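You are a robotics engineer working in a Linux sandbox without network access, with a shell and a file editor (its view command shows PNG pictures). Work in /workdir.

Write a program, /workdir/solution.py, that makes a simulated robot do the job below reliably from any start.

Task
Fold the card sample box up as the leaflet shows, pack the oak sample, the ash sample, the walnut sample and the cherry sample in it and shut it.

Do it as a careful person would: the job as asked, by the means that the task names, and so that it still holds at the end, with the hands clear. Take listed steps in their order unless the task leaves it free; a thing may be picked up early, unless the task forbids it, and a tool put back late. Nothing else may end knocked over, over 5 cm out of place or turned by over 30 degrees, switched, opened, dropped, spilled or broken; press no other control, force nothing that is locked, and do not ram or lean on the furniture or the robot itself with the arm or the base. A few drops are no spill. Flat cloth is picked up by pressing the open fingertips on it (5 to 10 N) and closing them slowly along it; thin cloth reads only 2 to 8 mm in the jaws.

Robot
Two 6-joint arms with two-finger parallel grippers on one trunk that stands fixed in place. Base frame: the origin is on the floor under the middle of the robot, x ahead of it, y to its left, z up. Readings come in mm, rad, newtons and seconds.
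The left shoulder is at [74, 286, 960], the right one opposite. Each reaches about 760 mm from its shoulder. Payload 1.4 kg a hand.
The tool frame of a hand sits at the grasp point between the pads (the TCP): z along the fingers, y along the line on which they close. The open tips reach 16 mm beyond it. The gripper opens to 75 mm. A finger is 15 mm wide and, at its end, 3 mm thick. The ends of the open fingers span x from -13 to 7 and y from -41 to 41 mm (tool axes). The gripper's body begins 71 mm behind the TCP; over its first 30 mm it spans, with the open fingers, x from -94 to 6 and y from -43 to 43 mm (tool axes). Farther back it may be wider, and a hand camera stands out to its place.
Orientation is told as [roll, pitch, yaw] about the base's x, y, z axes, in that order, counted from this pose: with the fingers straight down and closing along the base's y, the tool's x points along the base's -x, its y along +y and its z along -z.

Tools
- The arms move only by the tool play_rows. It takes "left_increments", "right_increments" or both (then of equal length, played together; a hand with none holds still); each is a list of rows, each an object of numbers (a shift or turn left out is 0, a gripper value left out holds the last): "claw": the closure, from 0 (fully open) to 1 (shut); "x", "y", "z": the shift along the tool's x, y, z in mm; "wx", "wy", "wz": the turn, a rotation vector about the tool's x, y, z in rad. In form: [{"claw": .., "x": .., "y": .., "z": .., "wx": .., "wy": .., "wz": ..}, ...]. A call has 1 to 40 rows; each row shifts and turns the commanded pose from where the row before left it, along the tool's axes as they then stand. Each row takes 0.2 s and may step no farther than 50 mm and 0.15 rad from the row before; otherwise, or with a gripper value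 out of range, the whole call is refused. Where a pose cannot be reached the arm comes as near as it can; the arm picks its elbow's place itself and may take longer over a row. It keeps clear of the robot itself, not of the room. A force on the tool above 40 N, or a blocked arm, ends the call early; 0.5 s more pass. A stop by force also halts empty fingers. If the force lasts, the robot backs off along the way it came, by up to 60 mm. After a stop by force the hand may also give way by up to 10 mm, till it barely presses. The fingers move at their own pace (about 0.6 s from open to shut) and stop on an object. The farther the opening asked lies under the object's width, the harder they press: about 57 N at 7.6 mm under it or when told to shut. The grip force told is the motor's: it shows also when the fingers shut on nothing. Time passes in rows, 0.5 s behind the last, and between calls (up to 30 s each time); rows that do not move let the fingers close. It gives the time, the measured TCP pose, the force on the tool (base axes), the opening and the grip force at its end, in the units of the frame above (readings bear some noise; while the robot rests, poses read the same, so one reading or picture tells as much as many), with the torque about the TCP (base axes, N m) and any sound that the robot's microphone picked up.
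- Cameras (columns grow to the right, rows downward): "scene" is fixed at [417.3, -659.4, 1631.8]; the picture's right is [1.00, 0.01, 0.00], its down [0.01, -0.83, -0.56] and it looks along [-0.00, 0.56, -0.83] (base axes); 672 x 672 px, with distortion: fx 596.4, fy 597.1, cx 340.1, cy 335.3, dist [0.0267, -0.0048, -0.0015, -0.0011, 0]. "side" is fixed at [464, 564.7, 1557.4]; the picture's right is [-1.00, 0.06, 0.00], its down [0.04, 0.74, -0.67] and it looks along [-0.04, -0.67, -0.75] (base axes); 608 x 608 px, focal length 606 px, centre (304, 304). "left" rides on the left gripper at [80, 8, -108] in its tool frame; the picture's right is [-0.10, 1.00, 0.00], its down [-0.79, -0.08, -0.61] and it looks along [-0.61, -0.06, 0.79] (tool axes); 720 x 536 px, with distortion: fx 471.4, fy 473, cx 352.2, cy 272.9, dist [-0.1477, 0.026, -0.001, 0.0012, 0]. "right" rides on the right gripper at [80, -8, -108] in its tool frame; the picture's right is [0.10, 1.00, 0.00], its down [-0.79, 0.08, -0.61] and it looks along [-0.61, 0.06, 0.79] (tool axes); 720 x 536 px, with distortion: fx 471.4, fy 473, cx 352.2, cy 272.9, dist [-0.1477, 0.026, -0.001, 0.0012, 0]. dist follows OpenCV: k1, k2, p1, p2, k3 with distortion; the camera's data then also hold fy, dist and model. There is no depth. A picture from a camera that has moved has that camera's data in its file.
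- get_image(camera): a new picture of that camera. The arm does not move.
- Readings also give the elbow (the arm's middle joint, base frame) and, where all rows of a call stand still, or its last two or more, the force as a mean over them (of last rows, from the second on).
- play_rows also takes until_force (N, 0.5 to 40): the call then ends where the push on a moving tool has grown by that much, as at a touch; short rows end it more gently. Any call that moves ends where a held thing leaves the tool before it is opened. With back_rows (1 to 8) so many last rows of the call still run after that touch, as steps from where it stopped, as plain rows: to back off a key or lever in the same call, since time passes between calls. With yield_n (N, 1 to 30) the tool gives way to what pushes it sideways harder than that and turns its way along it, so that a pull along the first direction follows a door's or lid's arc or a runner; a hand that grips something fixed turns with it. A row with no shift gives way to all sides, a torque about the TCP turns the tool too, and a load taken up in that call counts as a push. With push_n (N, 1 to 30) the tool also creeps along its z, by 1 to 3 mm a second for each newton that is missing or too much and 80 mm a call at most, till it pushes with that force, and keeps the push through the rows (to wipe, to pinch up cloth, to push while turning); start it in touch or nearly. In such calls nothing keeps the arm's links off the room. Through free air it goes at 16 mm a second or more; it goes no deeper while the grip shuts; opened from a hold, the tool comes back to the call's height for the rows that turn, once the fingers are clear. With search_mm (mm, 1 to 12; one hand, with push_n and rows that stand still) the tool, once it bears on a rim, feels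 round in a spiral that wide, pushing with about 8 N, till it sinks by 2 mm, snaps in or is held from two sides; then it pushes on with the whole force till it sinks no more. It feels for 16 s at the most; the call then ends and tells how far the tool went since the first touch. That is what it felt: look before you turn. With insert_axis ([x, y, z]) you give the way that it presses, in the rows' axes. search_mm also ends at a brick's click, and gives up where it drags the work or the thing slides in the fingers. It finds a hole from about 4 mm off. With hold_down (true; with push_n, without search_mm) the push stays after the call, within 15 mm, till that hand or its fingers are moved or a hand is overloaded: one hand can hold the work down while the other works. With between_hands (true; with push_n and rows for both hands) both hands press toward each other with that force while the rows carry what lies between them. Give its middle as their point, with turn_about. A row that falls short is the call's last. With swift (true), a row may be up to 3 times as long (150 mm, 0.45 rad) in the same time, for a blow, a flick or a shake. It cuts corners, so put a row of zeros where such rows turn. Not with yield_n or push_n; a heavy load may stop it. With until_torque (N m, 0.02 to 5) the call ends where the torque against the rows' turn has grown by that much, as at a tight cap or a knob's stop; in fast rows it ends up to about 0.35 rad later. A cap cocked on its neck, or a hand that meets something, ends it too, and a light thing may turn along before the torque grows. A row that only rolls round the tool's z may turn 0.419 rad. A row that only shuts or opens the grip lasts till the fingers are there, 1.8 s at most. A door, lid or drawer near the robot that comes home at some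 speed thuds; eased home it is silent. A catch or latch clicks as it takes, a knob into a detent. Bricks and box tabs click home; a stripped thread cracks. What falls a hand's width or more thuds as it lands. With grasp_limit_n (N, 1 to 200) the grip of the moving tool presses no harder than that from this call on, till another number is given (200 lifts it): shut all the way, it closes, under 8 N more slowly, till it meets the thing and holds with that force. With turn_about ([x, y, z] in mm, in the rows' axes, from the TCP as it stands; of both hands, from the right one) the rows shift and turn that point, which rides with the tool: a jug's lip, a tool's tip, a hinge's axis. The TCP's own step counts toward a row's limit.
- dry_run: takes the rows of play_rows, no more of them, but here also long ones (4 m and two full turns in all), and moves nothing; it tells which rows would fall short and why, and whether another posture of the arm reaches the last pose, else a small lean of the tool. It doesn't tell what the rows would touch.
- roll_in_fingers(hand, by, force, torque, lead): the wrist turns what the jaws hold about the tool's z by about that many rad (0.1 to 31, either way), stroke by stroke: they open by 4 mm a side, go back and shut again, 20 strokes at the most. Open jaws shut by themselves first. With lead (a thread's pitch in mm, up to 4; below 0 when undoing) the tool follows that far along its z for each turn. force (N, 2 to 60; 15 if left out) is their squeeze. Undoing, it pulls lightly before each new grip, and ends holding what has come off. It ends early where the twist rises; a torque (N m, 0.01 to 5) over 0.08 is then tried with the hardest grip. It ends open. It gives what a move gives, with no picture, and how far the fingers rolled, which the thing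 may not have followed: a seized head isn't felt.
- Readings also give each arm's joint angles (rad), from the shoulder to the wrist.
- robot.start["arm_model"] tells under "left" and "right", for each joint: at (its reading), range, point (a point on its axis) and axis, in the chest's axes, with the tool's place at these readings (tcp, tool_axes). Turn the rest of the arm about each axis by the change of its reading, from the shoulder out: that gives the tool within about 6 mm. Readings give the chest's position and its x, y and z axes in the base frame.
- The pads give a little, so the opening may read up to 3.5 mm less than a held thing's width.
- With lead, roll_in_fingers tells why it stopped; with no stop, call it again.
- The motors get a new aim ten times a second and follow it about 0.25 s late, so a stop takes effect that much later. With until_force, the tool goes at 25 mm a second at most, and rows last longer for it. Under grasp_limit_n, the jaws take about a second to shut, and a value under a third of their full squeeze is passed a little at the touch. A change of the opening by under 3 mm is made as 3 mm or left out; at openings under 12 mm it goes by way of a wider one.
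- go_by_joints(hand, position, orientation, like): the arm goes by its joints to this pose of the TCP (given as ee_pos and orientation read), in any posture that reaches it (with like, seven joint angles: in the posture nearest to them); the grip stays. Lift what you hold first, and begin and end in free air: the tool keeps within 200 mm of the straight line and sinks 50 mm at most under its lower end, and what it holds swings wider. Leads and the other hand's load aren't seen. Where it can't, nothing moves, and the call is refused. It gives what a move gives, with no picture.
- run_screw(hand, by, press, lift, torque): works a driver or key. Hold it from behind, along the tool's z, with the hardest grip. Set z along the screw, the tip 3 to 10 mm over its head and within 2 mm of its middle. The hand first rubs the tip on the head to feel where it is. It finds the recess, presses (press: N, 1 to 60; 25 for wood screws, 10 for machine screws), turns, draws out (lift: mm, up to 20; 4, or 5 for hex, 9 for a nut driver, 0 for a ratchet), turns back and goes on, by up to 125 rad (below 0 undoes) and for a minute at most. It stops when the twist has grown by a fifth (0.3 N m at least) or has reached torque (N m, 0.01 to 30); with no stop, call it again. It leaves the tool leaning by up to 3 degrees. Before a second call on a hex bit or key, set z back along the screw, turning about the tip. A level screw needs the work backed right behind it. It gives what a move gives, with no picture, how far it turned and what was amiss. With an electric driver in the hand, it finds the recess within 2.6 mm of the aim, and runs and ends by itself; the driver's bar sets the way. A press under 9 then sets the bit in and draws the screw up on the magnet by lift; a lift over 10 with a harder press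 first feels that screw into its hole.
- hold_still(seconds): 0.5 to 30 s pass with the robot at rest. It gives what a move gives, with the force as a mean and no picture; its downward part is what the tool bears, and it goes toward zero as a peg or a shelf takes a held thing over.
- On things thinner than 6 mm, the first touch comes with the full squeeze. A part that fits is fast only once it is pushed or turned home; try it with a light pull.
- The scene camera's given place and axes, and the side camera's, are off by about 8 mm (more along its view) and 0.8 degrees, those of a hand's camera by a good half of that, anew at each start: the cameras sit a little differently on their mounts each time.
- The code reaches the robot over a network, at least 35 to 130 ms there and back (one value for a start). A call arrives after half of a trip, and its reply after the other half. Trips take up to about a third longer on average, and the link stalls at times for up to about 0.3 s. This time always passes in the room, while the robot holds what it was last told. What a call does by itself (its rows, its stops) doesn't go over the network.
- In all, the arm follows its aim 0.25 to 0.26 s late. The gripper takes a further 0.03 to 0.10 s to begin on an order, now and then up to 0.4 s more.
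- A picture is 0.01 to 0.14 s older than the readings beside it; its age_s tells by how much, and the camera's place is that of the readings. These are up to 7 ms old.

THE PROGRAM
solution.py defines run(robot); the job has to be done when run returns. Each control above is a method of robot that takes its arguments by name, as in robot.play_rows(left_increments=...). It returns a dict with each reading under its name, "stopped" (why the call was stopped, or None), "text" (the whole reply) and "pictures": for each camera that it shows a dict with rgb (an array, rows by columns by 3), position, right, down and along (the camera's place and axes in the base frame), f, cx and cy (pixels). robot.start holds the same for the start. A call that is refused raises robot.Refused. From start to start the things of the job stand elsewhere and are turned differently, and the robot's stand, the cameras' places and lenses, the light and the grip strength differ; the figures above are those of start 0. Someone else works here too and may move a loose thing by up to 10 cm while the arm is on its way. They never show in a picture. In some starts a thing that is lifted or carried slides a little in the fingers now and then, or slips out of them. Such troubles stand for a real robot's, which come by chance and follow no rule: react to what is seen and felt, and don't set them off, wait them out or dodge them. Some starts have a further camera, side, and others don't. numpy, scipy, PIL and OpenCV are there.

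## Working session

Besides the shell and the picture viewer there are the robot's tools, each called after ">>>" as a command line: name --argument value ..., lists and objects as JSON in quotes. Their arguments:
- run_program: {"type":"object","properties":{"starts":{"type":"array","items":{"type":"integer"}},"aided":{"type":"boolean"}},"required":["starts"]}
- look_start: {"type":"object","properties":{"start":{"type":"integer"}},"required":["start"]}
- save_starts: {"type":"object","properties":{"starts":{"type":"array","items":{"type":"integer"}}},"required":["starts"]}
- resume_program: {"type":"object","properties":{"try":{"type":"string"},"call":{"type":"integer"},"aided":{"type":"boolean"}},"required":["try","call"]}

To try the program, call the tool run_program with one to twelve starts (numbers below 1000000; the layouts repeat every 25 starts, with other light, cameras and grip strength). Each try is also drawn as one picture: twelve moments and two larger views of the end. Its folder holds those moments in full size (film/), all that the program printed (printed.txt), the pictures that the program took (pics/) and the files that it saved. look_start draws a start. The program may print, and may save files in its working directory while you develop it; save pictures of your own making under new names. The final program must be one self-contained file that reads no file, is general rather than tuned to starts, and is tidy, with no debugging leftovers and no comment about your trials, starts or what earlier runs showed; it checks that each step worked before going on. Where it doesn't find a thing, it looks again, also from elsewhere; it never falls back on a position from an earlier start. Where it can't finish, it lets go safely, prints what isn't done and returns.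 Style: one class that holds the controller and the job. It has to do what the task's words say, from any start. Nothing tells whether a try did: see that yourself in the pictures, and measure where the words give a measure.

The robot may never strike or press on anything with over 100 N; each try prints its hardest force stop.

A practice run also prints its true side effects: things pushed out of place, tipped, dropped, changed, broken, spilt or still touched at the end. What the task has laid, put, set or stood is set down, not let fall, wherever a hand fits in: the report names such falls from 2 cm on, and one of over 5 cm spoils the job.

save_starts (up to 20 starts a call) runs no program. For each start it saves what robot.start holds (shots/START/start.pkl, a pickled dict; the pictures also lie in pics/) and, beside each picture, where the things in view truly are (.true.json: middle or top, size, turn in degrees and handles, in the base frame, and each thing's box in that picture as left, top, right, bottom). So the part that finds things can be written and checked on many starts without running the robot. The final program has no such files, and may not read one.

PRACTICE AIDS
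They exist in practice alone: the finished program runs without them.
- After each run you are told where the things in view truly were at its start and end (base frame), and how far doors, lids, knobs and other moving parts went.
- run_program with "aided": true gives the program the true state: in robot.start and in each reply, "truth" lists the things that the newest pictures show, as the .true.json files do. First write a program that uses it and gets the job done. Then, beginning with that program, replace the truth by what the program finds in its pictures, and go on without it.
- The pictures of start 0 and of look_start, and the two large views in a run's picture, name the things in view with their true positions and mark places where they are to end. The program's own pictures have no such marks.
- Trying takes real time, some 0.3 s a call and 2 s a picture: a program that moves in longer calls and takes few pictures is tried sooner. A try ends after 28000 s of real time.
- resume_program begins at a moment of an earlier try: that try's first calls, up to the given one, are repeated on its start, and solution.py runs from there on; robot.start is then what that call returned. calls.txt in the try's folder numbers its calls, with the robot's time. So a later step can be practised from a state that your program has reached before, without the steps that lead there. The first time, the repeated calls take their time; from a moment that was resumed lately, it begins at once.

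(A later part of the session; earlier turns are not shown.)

```bash
cd /workdir && ls && wc -l *.py
```

```text
__pycache__
cal1.py
cal2.py
core.py
dev.py
fake.py
fit0.py
fit1.py
geo0.py
id1.py
job.py
last.py
lib.py
model.py
mont.py
o1.py
o2.py
o3.py
opt.py
pics
reach.py
rect0.py
rect1.py
runs
shots
solution.py
start0
tr.py
tr.sh
v
   25 cal1.py
   19 cal2.py
  121 core.py
  159 dev.py
   46 fake.py
   51 fit0.py
   52 fit1.py
   37 geo0.py
   23 id1.py
  197 job.py
    8 last.py
  118 lib.py
   99 model.py
   11 mont.py
   12 o1.py
   11 o2.py
   13 o3.py
   67 opt.py
   14 reach.py
   14 rect0.py
   36 rect1.py
    7 solution.py
    6 tr.py
 1146 total
```

```bash
cd /workdir && cat lib.py model.py dev.py
```

```text
import numpy as np, cv2, pickle
from scipy.spatial.transform import Rotation as Rot
from scipy.ndimage import map_coordinates
np.set_printoptions(precision=1,suppress=True,linewidth=160)
R0=np.diag([-1.,1,-1])
def rv(v): return cv2.Rodrigues(np.asarray(v,float))[0]
def lg(R): return Rot.from_matrix(R).as_rotvec()
def TF(R=np.eye(3),p=(0,0,0)):
    T=np.eye(4);T[:3,:3]=R;T[:3,3]=p;return T
def inv(T): return TF(T[:3,:3].T,-T[:3,:3].T@T[:3,3])
def ap(T,P): return np.asarray(P,float)@T[:3,:3].T+T[:3,3]
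def unit(v): v=np.asarray(v,float); return v/np.linalg.norm(v)
def ortho(R): u,_,vt=np.linalg.svd(R); return u@vt
def rpy2R(o): return Rot.from_euler('xyz',o).as_matrix()@R0
def R2rpy(R): return Rot.from_matrix(R@R0).as_euler('xyz')
def lerp(A,B,t): return TF(A[:3,:3]@rv(t*lg(A[:3,:3].T@B[:3,:3])),A[:3,3]*(1-t)+B[:3,3]*t)
def about(p,a,q):
    R=rv(np.asarray(a,float)*q); return TF(R,p-R@p)
J6=[0,1,3,4,5,6]
class Kin:
    def __init__(s,start,h):
        m=start['arm_model'][h]; C=TF(ortho(np.array(start['chest axes']).T),start['chest position'])
        s.at=np.array(m['at'])[J6]; s.rng=np.array(m['range'])[J6]
        s.pt=ap(C,np.array(m['point'])[J6]); s.ax=np.array([unit(C[:3,:3]@m['axis'][j]) for j in J6])
        s.T0=C@TF(ortho(np.array(m['tool_axes']).T),m['tcp'])
    def chain(s,q):
        T=np.eye(4);P=[];A=[]
        for j in range(6):
            P.append(ap(T,s.pt[j]));A.append(T[:3,:3]@s.ax[j]); T=T@about(s.pt[j],s.ax[j],q[j]-s.at[j])
        return T@s.T0,np.array(P),np.array(A)
    def fk(s,q): return s.chain(q)[0]
    def jac(s,q):
        T,P,A=s.chain(q); return T,np.r_[np.cross(A,T[:3,3]-P).T,A.T]
    def ik(s,G,q=None,n=60):
        q=np.array(s.at if q is None else q); W=np.array([1,1,1,200,200,200.])
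        for k in range(n):
            T,J=s.jac(q); e=np.r_[G[:3,3]-T[:3,3],lg(G[:3,:3]@T[:3,:3].T)]*W
            if np.linalg.norm(e)<.05: break
            J=J*W[:,None]; d=np.linalg.solve(J.T@J+25*np.eye(6),J.T@e); d*=min(1,.3/abs(d).max())
            q=np.clip(q+d,s.rng[:,0],s.rng[:,1])
        return q,np.linalg.norm(e)
def camT(p): return TF(ortho(np.array([p['right'],p['down'],p['along']]).T),p['position'])
def proj(p,C,P):
    q=(np.asarray(P,float)-C[:3,3])@C[:3,:3]; z=np.maximum(q[...,2],1)
    x=q[...,0]/z; y=q[...,1]/z; k=p.get('dist')
    if k is not None:
        k1,k2,p1,p2,k3=k; r2=np.minimum(x*x+y*y,2); f=1+k1*r2+k2*r2*r2+k3*r2**3
        x,y=x*f+2*p1*x*y+p2*(r2+2*x*x), y*f+p1*(r2+2*y*y)+2*p2*x*y
    return np.stack([p['f']*x+p['cx'],p.get('fy',p['f'])*y+p['cy']],-1)
def tool(p,z=(0,0,-1),x=(-1,0,0)):
    z=unit(z); x=np.asarray(x,float); x=unit(x-z*(x@z)); return TF(np.c_[x,np.cross(z,x),z],p)
class Dev:
    def __init__(s,robot):
        s.r=robot; s.st=robot.start; s.log=[]; s.last=robot.start
        if 'arm_model' not in s.st: s.st=dict(pickle.load(open('/workdir/shots/0/start.pkl','rb')),**s.st)
        s.kin={h:Kin(s.st,h) for h in('left','right')}
        s.cmd={h:s.meas(h) for h in s.kin}; s.T={}
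    def meas(s,h): return TF(rpy2R(s.last[h+'_orientation']),s.last[h+'_ee_pos'])
    def q(s,h): return np.array(s.last[h+'_joint angles'])[J6]
    def note(s,r):
        if 'left_ee_pos' in r: s.last=r
        for t in r.get('truth',[]): s.T[t['name'].replace('card sample box','').strip()]=t
        s.log.append({k:v for k,v in r.items() if k!='text'}); return r
    def pic(s,c): return s.note(s.r.get_image(camera=c))['pictures'][c]
    def goto(s,h,G):
        s.note(s.r.go_by_joints(hand=h,position=list(G[:3,3]),orientation=list(R2rpy(G[:3,:3])))); s.cmd[h]=G.copy()
    def play(s,ways,step=25,turn=.12,**kw):
        n=max(len(w) for w in ways.values()); rows={h:[] for h in ways}
        for k in range(n):
            G={};m=1
            for h,w in ways.items():
                g=w[min(k,len(w)-1)]; g=g if isinstance(g,tuple) else (g,None)
                G[h]=(s.cmd[h] if g[0] is None else g[0],g[1]); D=inv(s.cmd[h])@G[h][0]
                m=max(m,int(np.ceil(max(np.linalg.norm(D[:3,3])/step,np.linalg.norm(lg(D[:3,:3]))/turn))))
            for h in ways:
                A=s.cmd[h]
                for i in range(m):
                    B=lerp(A,G[h][0],(i+1)/m); D=inv(s.cmd[h])@B; s.cmd[h]=B
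                    row=dict(zip(['x','y','z','wx','wy','wz'],map(float,np.round(np.r_[D[:3,3],lg(D[:3,:3])],6))))
                    if G[h][1] is not None: row['claw']=float(G[h][1])
                    rows[h].append(row)
        N=len(next(iter(rows.values())))
        for a in range(0,N,40):
            r=s.note(s.r.play_rows(**{h+'_increments':v[a:a+40] for h,v in rows.items()},**kw))
            if r['stopped']:
                print('STOPPED',r['stopped'])
                for h in ways: s.cmd[h]=s.meas(h)
                break
            short=[k+': '+v for k,v in r.items() if 'out of reach' in k]
            if short: print('SHORT',short); s.save(); raise RuntimeError('short')
        return r
    def save(s,n='log.pkl'): pickle.dump((s.st,s.log),open(n,'wb'))
    def box(s):
        b=s.T['']; a=np.radians(b['yaw']); return TF(rv([0,0,a]),[b['centre'][0],b['centre'][1],740])
def grav(K,q):
    T,P,A=K.chain(q); cs=[(P[1]+P[2])/2,(P[2]+P[3])/2,(P[3]+P[4])/2,P[4],ap(T,[-40,0,-100])]; m=[1.2,.9,.45,.4,.7]
    return np.array([sum(m[k]*np.cross(cs[k]-P[j],[0,0,-9.81e-3])@A[j] for k in range(max(j-1,0),5)) for j in range(6)])
def trueT(K,x,q): return TF(rv(x[27:30]),x[24:27])@K.fk(q+x[:6]+x[12:18]*grav(K,q))
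class Exp(Dev):
    def __init__(s,robot,start=1):
        super().__init__(robot); s.note(robot.start); X=pickle.load(open('/workdir/v/calx.pkl','rb')); s.X={h:X[start,h] for h in s.kin}
        s.seed={h:s.q(h) for h in s.kin}
    def true(s,h): return trueT(s.kin[h],s.X[h],s.q(h))@inv(s.kin[h].fk(s.q(h)))@s.meas(h)
    def tip(s,h): return ap(inv(s.B),ap(s.true(h),[0,0,16]))
    def c(s,h,G):
        K=s.kin[h]; q=s.seed[h]; C=G
        for k in range(3):
            q,e=K.ik(C,q); C=G@inv(trueT(K,s.X[h],q))@K.fk(q)
        if e>1: print('UNREACH',h,G[:3,3],e,q)
        else: s.seed[h]=q
        return C
    def P(s,h,p,z=(0,0,-1),x=(-1,0,0),at=(0,0,16)): return s.c(h,s.B@tool(p,z,x)@TF(p=-np.array(at,float)))
    def state(s,tag='',hs=('left','right')):
        ab=lambda n:''.join(w[0] for w in n.split())+('f' if n.endswith('flap') else '')
        r=s.log[-1]; T={t['name'].replace('card sample box','').strip():t for t in r.get('truth',[])}
        b=T.get('',s.T['']); 
        o=' '.join('%s=%.0f'%(ab(n),t['now']) for n,t in sorted(T.items()) if abs(t.get('now',0))>.7)
        print(tag,'|',' '.join('%s %s F%s'%(h[0],s.tip(h),np.round(s.last[h+'_ft_force']).astype(int)) for h in hs),'| box',np.array(b['centre']).astype(int),int(b['yaw']),b['tilt'],o,s.last.get('sound',''))
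from lib import *
from scipy.spatial import ConvexHull
# box: name -> (parent, pivot(u,v), axis, polygon)
def _mir(P): return [(-u,v) for u,v in P]
def _sym(P): return P+_mir(P)[::-1]
PAN={'base':(None,None,None,_sym([(91.6,-76.6),(91.6,76.6)]))}
for s,n in((1,'r'),(-1,'l')):
    m=(lambda P:P) if s>0 else _mir
    PAN[n+'s']=('base',(91.6*s,0),(0,-s,0),m([(91.6,-73.2),(139.4,-73.2),(139.4,73.2),(91.6,73.2)]))
    PAN[n+'fe']=(n+'s',(0,-73.2),(-1,0,0),m([(94.8,-73.2),(94.8,-133.1),(128,-133.1),(137.6,-112.5),(137.6,-73.2)]))
    PAN[n+'be']=(n+'s',(0,73.2),(1,0,0),m([(94.8,73.2),(137.6,73.2),(137.6,108.5),(128.3,129),(94.8,129)]))
PAN['fw']=('base',(0,-76.6),(-1,0,0),_sym([(91.5,-124.5),(91.5,-76.6)]))
PAN['wt']=('fw',(0,-124.5),(-1,0,0),_sym([(88.6,-131.4),(88.6,-124.5)]))
PAN['iw']=('wt',(0,-131.4),(-1,0,0),_sym([(85.7,-177.4),(88.6,-131.4)]))
PAN['bw']=('base',(0,76.6),(1,0,0),_sym([(91.5,76.6),(91.5,124.5)]))
PAN['l']=('bw',(0,124.5),(1,0,0),_sym([(87,124.5),(87,267.6)]))
PAN['lff']=('l',(0,267.6),(1,0,0),_sym([(82.5,267.6),(70.3,308.3)]))
for s,n in((1,'r'),(-1,'l')):
    m=(lambda P:P) if s>0 else _mir
    PAN[n+'lw']=('l',(87*s,0),(0,-s,0),m([(87,130),(101,135.6),(112,148),(120,161.5),(127,176),(127,246),(87,262)]))
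def frames(ang):
    F={}
    for n,(par,pv,ax,poly) in PAN.items():
        F[n]=np.eye(4) if par is None else F[par]@about(np.array([*pv,1.5]),ax,np.radians(ang.get(n,0)))
    return F
def panels(B,ang):
    return {n:ap(B@F,[(u,v,z) for z in(0,3) for u,v in PAN[n][3]]) for n,F in frames(ang).items()}
def finger(gap):
    out=[]
    for s in(1,-1):
        lv=[(16,-5,0,2.5),(-10,-29,.6,7),(-34,-52,1.8,16.5),(-47,-70,2.5,22),(-53,-94,3,24),(-68,-94,3,24)]
        for a,b in zip(lv,lv[1:]):
            out.append(np.array([(x,s*(gap/2+y),z) for z,x0,y0,y1 in(a,b) for x in(x0,6.5) for y in(y0,y1)]))
    return out
def boxpts(a,b): return np.array([(x,y,z) for x in(a[0],b[0]) for y in(a[1],b[1]) for z in(a[2],b[2])],float)
def cyl(a,b,r,n=10):
    a=np.array(a,float);b=np.array(b,float);d=unit(b-a);e=unit(np.cross(d,[.3,.5,.81]));f=np.cross(d,e)
    return np.array([p+r*(np.cos(t)*e+np.sin(t)*f) for p in(a,b) for t in np.arange(n)*2*np.pi/n])
def hand(h,gap):
    y=8 if h=='left' else -8
    return finger(gap)+[boxpts((-94,-43,-88),(6,43,-68)),cyl((-44,0,-88),(-44,0,-190),29),boxpts((-85,-15,-115),(-60,15,-88)),cyl((-20,0,-118),(85,y,-118),5),ap(TF(rv([0,-.657,0]),[89,y,-120]),boxpts((-12,-12,-12),(12,12,12)))]
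def arm(K,q,h,gap):
    T,P,A=K.chain(q); out=[ap(T,p) for p in hand(h,gap)]
    o=A[4]*np.sign(A[4]@(P[4]-ap(T,[-44,0,-167])))
    d=unit(P[3]-P[2]); n=np.cross(A[2],d); n*=np.sign(n@(np.cross(A[2],unit(P[3]-P[2])))) ; up=np.cross(d,A[2]) if h=='left' or 1 else None
    f=rv(A[2]*np.arctan2(60,245))@d; e=P[2]+.45*(P[3]-245*f-P[2])
    out+=[cyl(P[4]-o*5,P[4]+o*63,31),cyl(P[4]+o*12,P[4]+o*12+(P[3]-P[4]+o*40.5),24),cyl(P[3]-A[3]*36,P[3]+A[3]*36,33),cyl(e,P[3],32),np.r_[cyl(P[2]-A[2]*42,P[2]+A[2]*42,36),cyl(e+f*20-A[2]*42,e+f*20+A[2]*42,30)],cyl(P[1],P[2],33)]
    return out
def gjk(A,B):
    """distance between two convex hulls (0 if they overlap)"""
    from scipy.optimize import nnls
    D=(A[:,None]-B[None]).reshape(-1,3); w,_=nnls(np.r_[D.T,np.full((1,len(D)),1e3)],np.array([0,0,0,1e3])); return np.linalg.norm(D.T@w/w.sum())
def dist(As,Bs,cap=60):
    best=(cap,None,None); cb=[(b.mean(0),np.linalg.norm(b-b.mean(0),axis=1).max()) for b in Bs]
    for i,a in enumerate(As):
        c=a.mean(0); r=np.linalg.norm(a-c,axis=1).max()
        for j,b in enumerate(Bs):
            if np.linalg.norm(c-cb[j][0])-r-cb[j][1]<best[0]:
                x=gjk(a,b)
                if x<best[0]: best=(x,i,j)
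    return best
def draw(groups,eye,at,size=500,scale=1.1,up=(0,0,1),label=''):
    d=unit(np.array(at,float)-eye); r=unit(np.cross(d,up)); dn=np.cross(d,r); R=np.array([r,dn,d])
    im=np.full((size,size,3),235,np.uint8); zb=np.full((size,size),1e9)
    for hulls,col in groups:
        for H in hulls:
            Q=(H-at)@R.T*scale+[size/2,size/2,0]; ch=ConvexHull(Q)
            for s,e in zip(ch.simplices,ch.equations):
                if e[2]>-1e-3: continue
                t=Q[s]; x0,y0=np.maximum(t[:,:2].min(0).astype(int),0); x1,y1=np.minimum(t[:,:2].max(0).astype(int)+2,size)
                if x1<=x0 or y1<=y0: continue
                m=np.zeros((y1-y0,x1-x0),np.uint8); cv2.fillConvexPoly(m,np.round((t[:,:2]-[x0,y0])*8).astype(np.int32),1,shift=3)
                Y,X=np.mgrid[y0:y1,x0:x1]; z=np.clip(-(e[0]*X+e[1]*Y+e[3])/e[2],t[:,2].min(),t[:,2].max()); m=(m>0)&(z<zb[y0:y1,x0:x1])
                zb[y0:y1,x0:x1][m]=z[m]; im[y0:y1,x0:x1][m]=np.array(col)*(.35+.65*abs(e[:3]@unit([.35,.5,.8])))
    cv2.putText(im,label,(4,16),0,.5,(0,0,0),1); return im
ST=pickle.load(open('/workdir/shots/1/start.pkl','rb')); KIN={h:Kin(ST,h) for h in('left','right')}
def solve(h,G):
    best=None
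    for q0 in [KIN[h].at,[.4,.9,1.2,1,1.57,0],[.4,.7,2,0,1,-1],[.4,.7,2,0,2,1]]:
        q,e=KIN[h].ik(G,q0)
        if best is None or e<best[1]: best=(q,e)
        if e<.1: break
    return best
def scene(B,ang,hands,label='',views=None,size=440,scale=1.0):
    """hands: {h:(G true pose in world, gap)}"""
    A={};o=label
    for h,(G,gap) in hands.items():
        q,e=solve(h,G); A[h]=arm(KIN[h],q,h,gap); m=np.minimum(q-KIN[h].rng[:,0],KIN[h].rng[:,1]-q)
        o+=' | %s e%.0f lim j%d %.2f low %.0f'%(h[0],e,m.argmin()+1,m.min(),min(a[:,2].min() for a in A[h][1:5]+A[h][6:])-740)
    if len(A)==2: o+=' | arms %.0f (%s,%s)'%dist(A['left'],A['right'],99)
    Pn=panels(B,ang)
    for h in A:
        o+=' | '+h[0]+':'+','.join('%s%.0f'%(n,x) for n,p in Pn.items() for x in [dist(A[h][:15],[p],8)[0]] if x<8)
    print(o)
    if views:
        g=[(list(Pn.values()),(100,170,215))]+[(A[h],(200,120,100) if h=='left' else (110,190,110)) for h in A]
        at=B[:3,3]+[0,0,70]
        return [draw(g,at+np.array(v,float),at,size,scale,label=label) for v in views]
    return []
from lib import *
import glob,os,re
KP=np.array([80,80,80,10,10,10.]); BAND=np.array([5,15,8,11,11,10])*1e-3
TIP=np.array([0,0,16.]); L,R='left','right'; U,V,UP=np.eye(3); rad=np.radians
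sin=lambda a:np.sin(rad(a)); cos=lambda a:np.cos(rad(a)); tan=lambda a:np.tan(rad(a))
class Way:
    """true pose of the TCP, the force the tool is to apply (base axes) at a tool point, the jaw opening"""
    def __init__(s,T,F=(0,0,0),at=TIP,gap=None,M=(0,0,0),free=()):
        s.T=T; s.F=np.array(F,float); s.M=np.cross(T[:3,:3]@at,s.F)/1000+M; s.gap=gap; s.at=np.array(at,float); s.free=free
    def to(s,o,t):
        w=Way(lerp(s.T,o.T,t),s.F*(1-t)+o.F*t,s.at*(1-t)+o.at*t,o.gap,free=o.free); w.M=s.M*(1-t)+o.M*t; return w
    def plus(s,w):
        o=s.to(s,0); o.F=s.F+w[:3]; o.M=s.M+w[3:]+np.cross(s.T[:3,:3]@s.at,w[:3])/1000; return o
    def up(s,d): return Way(TF(p=np.asarray(d)*(UP if np.ndim(d)==0 else 1))@s.T,at=s.at,gap=s.gap)
class Core:
    maxlean=25
    def __init__(s,robot,start,ck=None):
        s.r=robot; s.st=robot.start; s.T={}; s.calls=0; s.done=[]; s.fake=type(robot).__name__=='Fake'; s.no=start; s.pics=[]
        if ck:
            o=pickle.load(open('/workdir/runs/%03d_start%d/ck_%s.pkl'%(ck[0],start,ck[1]),'rb')); o.pop('fake'); s.__dict__.update(o)
            if s.fake: robot.set(s.qc,s.T); print('resume at call',s.calls)
            elif 'left_ee_pos' in robot.start: assert np.allclose(robot.start['left_ee_pos'],s.last['left_ee_pos'],atol=3),'wrong checkpoint'
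            return
        s.note(robot.start); s.kin={h:Kin(s.st,h) for h in(L,R)}
        X=pickle.load(open('/workdir/v/calx.pkl','rb')); s.X={h:X[start,h] for h in s.kin}
        s.cmd={h:s.meas(h) for h in s.kin}; s.w={}; s.way={}; s.qd={}; s.fr={}; s.qc={}
        for h in s.kin: s.sync(h)
    def stage(s,name,f,*a):
        if name in s.done: return
        f(*a); s.done.append(name); print('== %s done, call %d'%(name,s.calls),s.r.worst if s.fake else '')
        if s.fake: s.r.worst={}
        o={k:v for k,v in s.__dict__.items() if k not in('r','pics')}; o['st']={k:v for k,v in s.st.items() if k!='pictures'}
        pickle.dump(o,open('ck_%s.pkl'%name,'wb'))
    def call(s,name,**kw):
        r=getattr(s.r,name)(**kw); s.calls+=1; s.note(r)
        if not s.fake and hasattr(s,'B'):
            with open('trace.txt','a') as f: s.state(str(s.calls),file=f,full=True)
        return r
    def sync(s,h): s.qc[h]=s.qd[h]=s.q(h); s.way[h]=Way(s.true(h)); s.fr[h]=np.zeros(6); s.w[h]=np.zeros(6)
    def meas(s,h): return TF(rpy2R(s.last[h+'_orientation']),s.last[h+'_ee_pos'])
    def q(s,h):
        q=np.array(s.last[h+'_joint angles'])[J6]; T,J=s.kin[h].jac(q); J=J[:3]
        return q+J.T@np.linalg.solve(J@J.T+1e4*np.eye(3),s.last[h+'_ee_pos']-T[:3,3])
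    def note(s,r):
        if 'left_ee_pos' in r: s.last={k:v for k,v in r.items() if k!='pictures'}
        for l in r.get('text','').split('\n'):
            if re.search('sound|click|hear|thud|micro',l): print('   SOUND',l[:150])
        s.seen=[]
        for t in r.get('truth',[]):
            n=t['name'].replace('card sample box','').strip(); n=''.join(w[0] for w in n.split())+('f' if n.endswith('flap') else '') if 'moves' in t else n
            s.T[n]=t; s.seen.append(n)
        return r
    def pic(s,c): return s.call('get_image',camera=c)['pictures'][c]
    def box(s):
        b=s.T['']; a=rad(b['yaw']); B=TF(rv([0,0,a]),[b['centre'][0],b['centre'][1],740])
        if s.fake: return B
        pv={'ls':(-91.6,0),'rs':(91.6,0),'fw':(0,-76.6),'bw':(0,76.6)}; flat=lambda n:n in s.seen and abs(s.T[n]['now'])<3
        if flat('bw'): pv['l']=(0,124.5)
        if flat('bw') and flat('l'): pv['lff']=(0,267.6)
        if flat('fw'): pv['wt']=(0,-124.5)
        A=np.array([complex(*p) for n,p in pv.items() if n in s.seen]+[0]); Z=np.array([complex(*s.T[n]['pivot'][:2]) for n in pv if n in s.seen]+[complex(*b['centre'][:2])])
        if len(A)<4: return B
        a=np.angle(((Z-Z.mean())*np.conj(A-A.mean())).sum()); t=Z.mean()-A.mean()*np.exp(1j*a); return TF(rv([0,0,a]),[t.real,t.imag,740])
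    def load(s,h):
        e=s.qc[h]-s.q(h); return KP*(e-np.clip(e,-BAND,BAND))
    def true(s,h):
        if s.fake and h in s.way: return s.way[h].T
        q=s.q(h); x=s.X[h]; K=s.kin[h]; return TF(rv(x[27:30]),x[24:27])@K.fk(q+x[:6]+x[12:18]*(grav(K,q)-.7*s.load(h)))
    def solve(s,h,w,seed):
        """joints for a way point; where the joints run out, the tool leans about its working point"""
        x=s.X[h]; K=s.kin[h]; G=inv(TF(rv(x[27:30]),x[24:27]))@w.T; p=ap(G,w.at); q=seed+x[:6]
        lo=K.rng[:,0]+[.1,.1,.45,.1,.15,.1]+x[:6]; hi=K.rng[:,1]-[.1,.1,.1,.08,.15,.1]+x[:6]; Wt=np.array([1,1,1,25,25,25.])
        for k in range(60):
            T,J=K.jac(q); Jp=np.r_[J[:3]+np.cross(J[3:].T,T[:3,:3]@w.at).T,J[3:]]*Wt[:,None]; e=np.r_[p-ap(T,w.at),lg(G[:3,:3]@T[:3,:3].T)]*Wt; g=Jp.T@e
            Jp=Jp*~((q<=lo)&(g<0)|(q>=hi)&(g>0)); d=np.linalg.solve(Jp.T@Jp+4*np.eye(6),Jp.T@e)
            q=np.clip(q+d*min(1,.25/(abs(d).max()+1e-9)),lo,hi)
            if abs(d).max()<1e-4: break
        s.leaned=np.degrees(np.linalg.norm(e[3:])/25); tau=J.T@np.r_[w.F/1000,w.M]
        if np.linalg.norm(e[:3])>2 or s.leaned>s.maxlean: raise RuntimeError('UNREACH %s %s %s %s'%(h,p,e,np.round(q,2).tolist()))
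        if s.fake and s.leaned>1.5: s.r.worst[h+' leaned']=max(s.r.worst.get(h+' leaned',(0,)),(round(s.leaned),round(p[2]-740),'call %d'%s.calls))
        return q-x[:6]-x[12:18]*(grav(K,q)-.7*tau),tau
    def send(s,plan,**kw):
        """plan: per hand a list of (commanded joints, gap)"""
        k=0; N=len(next(iter(plan.values())))
        while k<N:
            rows={h:[] for h in plan}; idx=[]
            while k<N and len(idx)<34:
                n=1
                for h in plan:
                    D=inv(s.cmd[h])@s.kin[h].fk(plan[h][k][0]); n=max(n,int(np.ceil(max(np.linalg.norm(D[:3,3])/45,np.linalg.norm(lg(D[:3,:3]))/.135))))
                for h in plan:
                    a=s.qc[h]; b,gap=plan[h][k]
                    for j in range(n):
                        s.qc[h]=a+(b-a)*(j+1)/n; C=s.kin[h].fk(s.qc[h]); D=inv(s.cmd[h])@C; s.cmd[h]=C
                        row=dict(zip(['x','y','z','wx','wy','wz'],map(float,np.round(np.r_[D[:3,3],lg(D[:3,:3])],6))))
                        if gap is not None: row['claw']=float(np.clip(1-gap/75,0,1))
                        rows[h].append(row)
                idx+=[k]*n; k+=1
            r=s.call('play_rows',**{h+'_increments':v for h,v in rows.items()},**kw)
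            short=[k+': '+v for k,v in r.items() if 'out of reach' in k]
            if r['stopped'] and 'left the tool' in r['stopped']:
                print('  (',r['stopped'][:60],')'); k=idx[int(re.search(r'row (\d+)',r['stopped']).group(1))-1]
                for h in plan: s.cmd[h]=s.meas(h); s.qc[h]=s.q(h)
            elif r['stopped'] or short: s.state('STOPPED'); print(r['stopped'],short); raise RuntimeError('stop')
        return r
    def go(s,ways,step=25,turn=.1,**kw):
        rows={h:[] for h in ways}
        for h in ways: s.way[h]=s.way[h].plus(s.w[h]); s.w[h]=np.zeros(6)
        for G in s.path(ways,step,turn): s.aim(G,rows)
        return s.send(rows,**kw)
    def joints(s,ways):
        """swing the joints straight to these poses"""
        rows={h:[] for h in ways}; A={h:s.qd[h] for h in ways}; Q={h:s.solve(h,w,s.kin[h].at)[0] for h,w in ways.items()}
        n=int(max(abs(Q[h]-A[h]).max() for h in ways)/.06)+1
        for i in range(n):
            x=s.X; s.aim({h:Way(trueT(s.kin[h],x[h],A[h]+(Q[h]-A[h])*(i+1)/n),gap=ways[h].gap) for h in ways},rows)
        return s.send(rows)
    def path(s,ways,step,turn,dF=4):
        ways={h:w if isinstance(w,list) else [w] for h,w in ways.items()}; A={h:s.way[h] for h in ways}
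        for k in range(max(map(len,ways.values()))):
            G={h:w[min(k,len(w)-1)] for h,w in ways.items()}; m=1
            for h,g in G.items():
                D=inv(A[h].T)@g.T; m=max(m,int(np.ceil(max(np.linalg.norm(D[:3,3])/step,np.linalg.norm(lg(D[:3,:3]))/turn,np.linalg.norm(g.F-A[h].F)/dF)-1e-6)))
            for i in range(m): yield {h:A[h].to(g,(i+1)/m) for h,g in G.items()}
            A=G
    def aim(s,G,rows):
        for h,w in G.items():
            K=s.kin[h]; q,tau=s.solve(h,w.plus(s.w[h]),s.qd[h]); s.fr[h]=np.clip(s.fr[h]+(q-s.qd[h])/.003,-1,1); s.qd[h]=q; s.way[h]=w
            tau*=min(1,.29/(abs(tau/KP).max()+1e-9)); rows[h].append((np.clip(q+tau/KP+BAND*s.fr[h],K.rng[:,0]+.01,K.rng[:,1]-.01),w.gap))
        if s.fake: s.r.check(s,{**s.qc,**{h:rows[h][-1][0] for h in G}})
        return rows
    def lever(s,h):
        T,J=s.kin[h].jac(s.q(h)); return (J[:3]+np.cross(J[3:].T,T[:3,:3]@s.way[h].at).T)/1000
    def force(s,h): return np.linalg.lstsq(s.lever(h).T/(KP*BAND)[:,None],(s.qc[h]-s.q(h))/BAND,rcond=None)[0]
    def correct(s,h,gain,cap):
        w=s.way[h]; e=(ap(w.T,w.at)-ap(s.true(h),w.at))/1000; J=s.lever(h); K=np.linalg.inv(J/KP@J.T); P=np.eye(3)
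        for n in w.free: n=unit(P@n); P-=np.outer(n,n)
        f=P@(s.w[h][:3]+gain*K@P@e); s.w[h][:3]=f*min(1,cap/(np.linalg.norm(f)+1e-9)); return np.linalg.norm(P@e)*1000
    def servo(s,ways,step=6,turn=.06,gain=.7,tol=1.5,extra=3,cap=10,each=None,skip=None,**kw):
        for G in s.path(ways,step,turn,6):
            s.send(s.aim(G,{h:[] for h in G}),**kw); e=max(s.correct(h,gain,cap) for h in G if h!=skip)
            if each: each()
        for k in range(extra):
            if e<tol: break
            s.send(s.aim(G,{h:[] for h in G}),**kw); e=max(s.correct(h,gain,cap) for h in G if h!=skip)
        return e
    def err(s,h):
        T=s.true(h); w=s.way[h]; return np.r_[ap(T,w.at)-ap(w.T,w.at),np.degrees(lg(T[:3,:3]@w.T[:3,:3].T))]
    def W(s,p,z=-UP,x=-U,F=(0,0,0),gap=None,pad=None,free=(),at=TIP):
        """a way point in the box frame; with pad, p is the end of the pad on that side"""
        A=s.B[:3,:3]; T=tool(ap(s.B,p),A@z,A@x); at=np.array(at,float)
        if pad is not None: at[:2]=np.clip(-100*T[2,0],-5,6.5),np.sign(T[:3,1]@A@pad)*gap/2
        return Way(T@TF(p=-at),A@F,at,gap,free=[A@n for n in free])
    def state(s,tag='',hs=(L,R),file=None,full=False):
        if s.fake: return
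        b=s.T['']; Rb=s.B[:3,:3].T; I=lambda v:str(np.round(v).astype(int).tolist()).replace(' ','')
        o=' '.join('%s=%.0f'%(n,s.T[n]['now']) for n in sorted(s.seen) if abs(s.T[n].get('now',0))>1.5)
        more=lambda h:'p%s r%s '%(I(ap(inv(s.B),ap(s.way[h].T,s.way[h].at))),I(Rb@s.err(h)[3:])) if full else ''
        print(tag,'|',' | '.join('%s %se%s F%s w%s g%.0f'%(h[0],more(h),I(Rb@s.err(h)[:3]),str(np.round(Rb@s.force(h),1).tolist()).replace(' ',''),I(Rb@(s.w[h][:3]+s.way[h].F)),s.last[h+'_finger_gap']) for h in hs),'| box',I(ap(inv(s.B),b['centre'])),int(b['yaw']),b['tilt'] or '',o,file=file)
```

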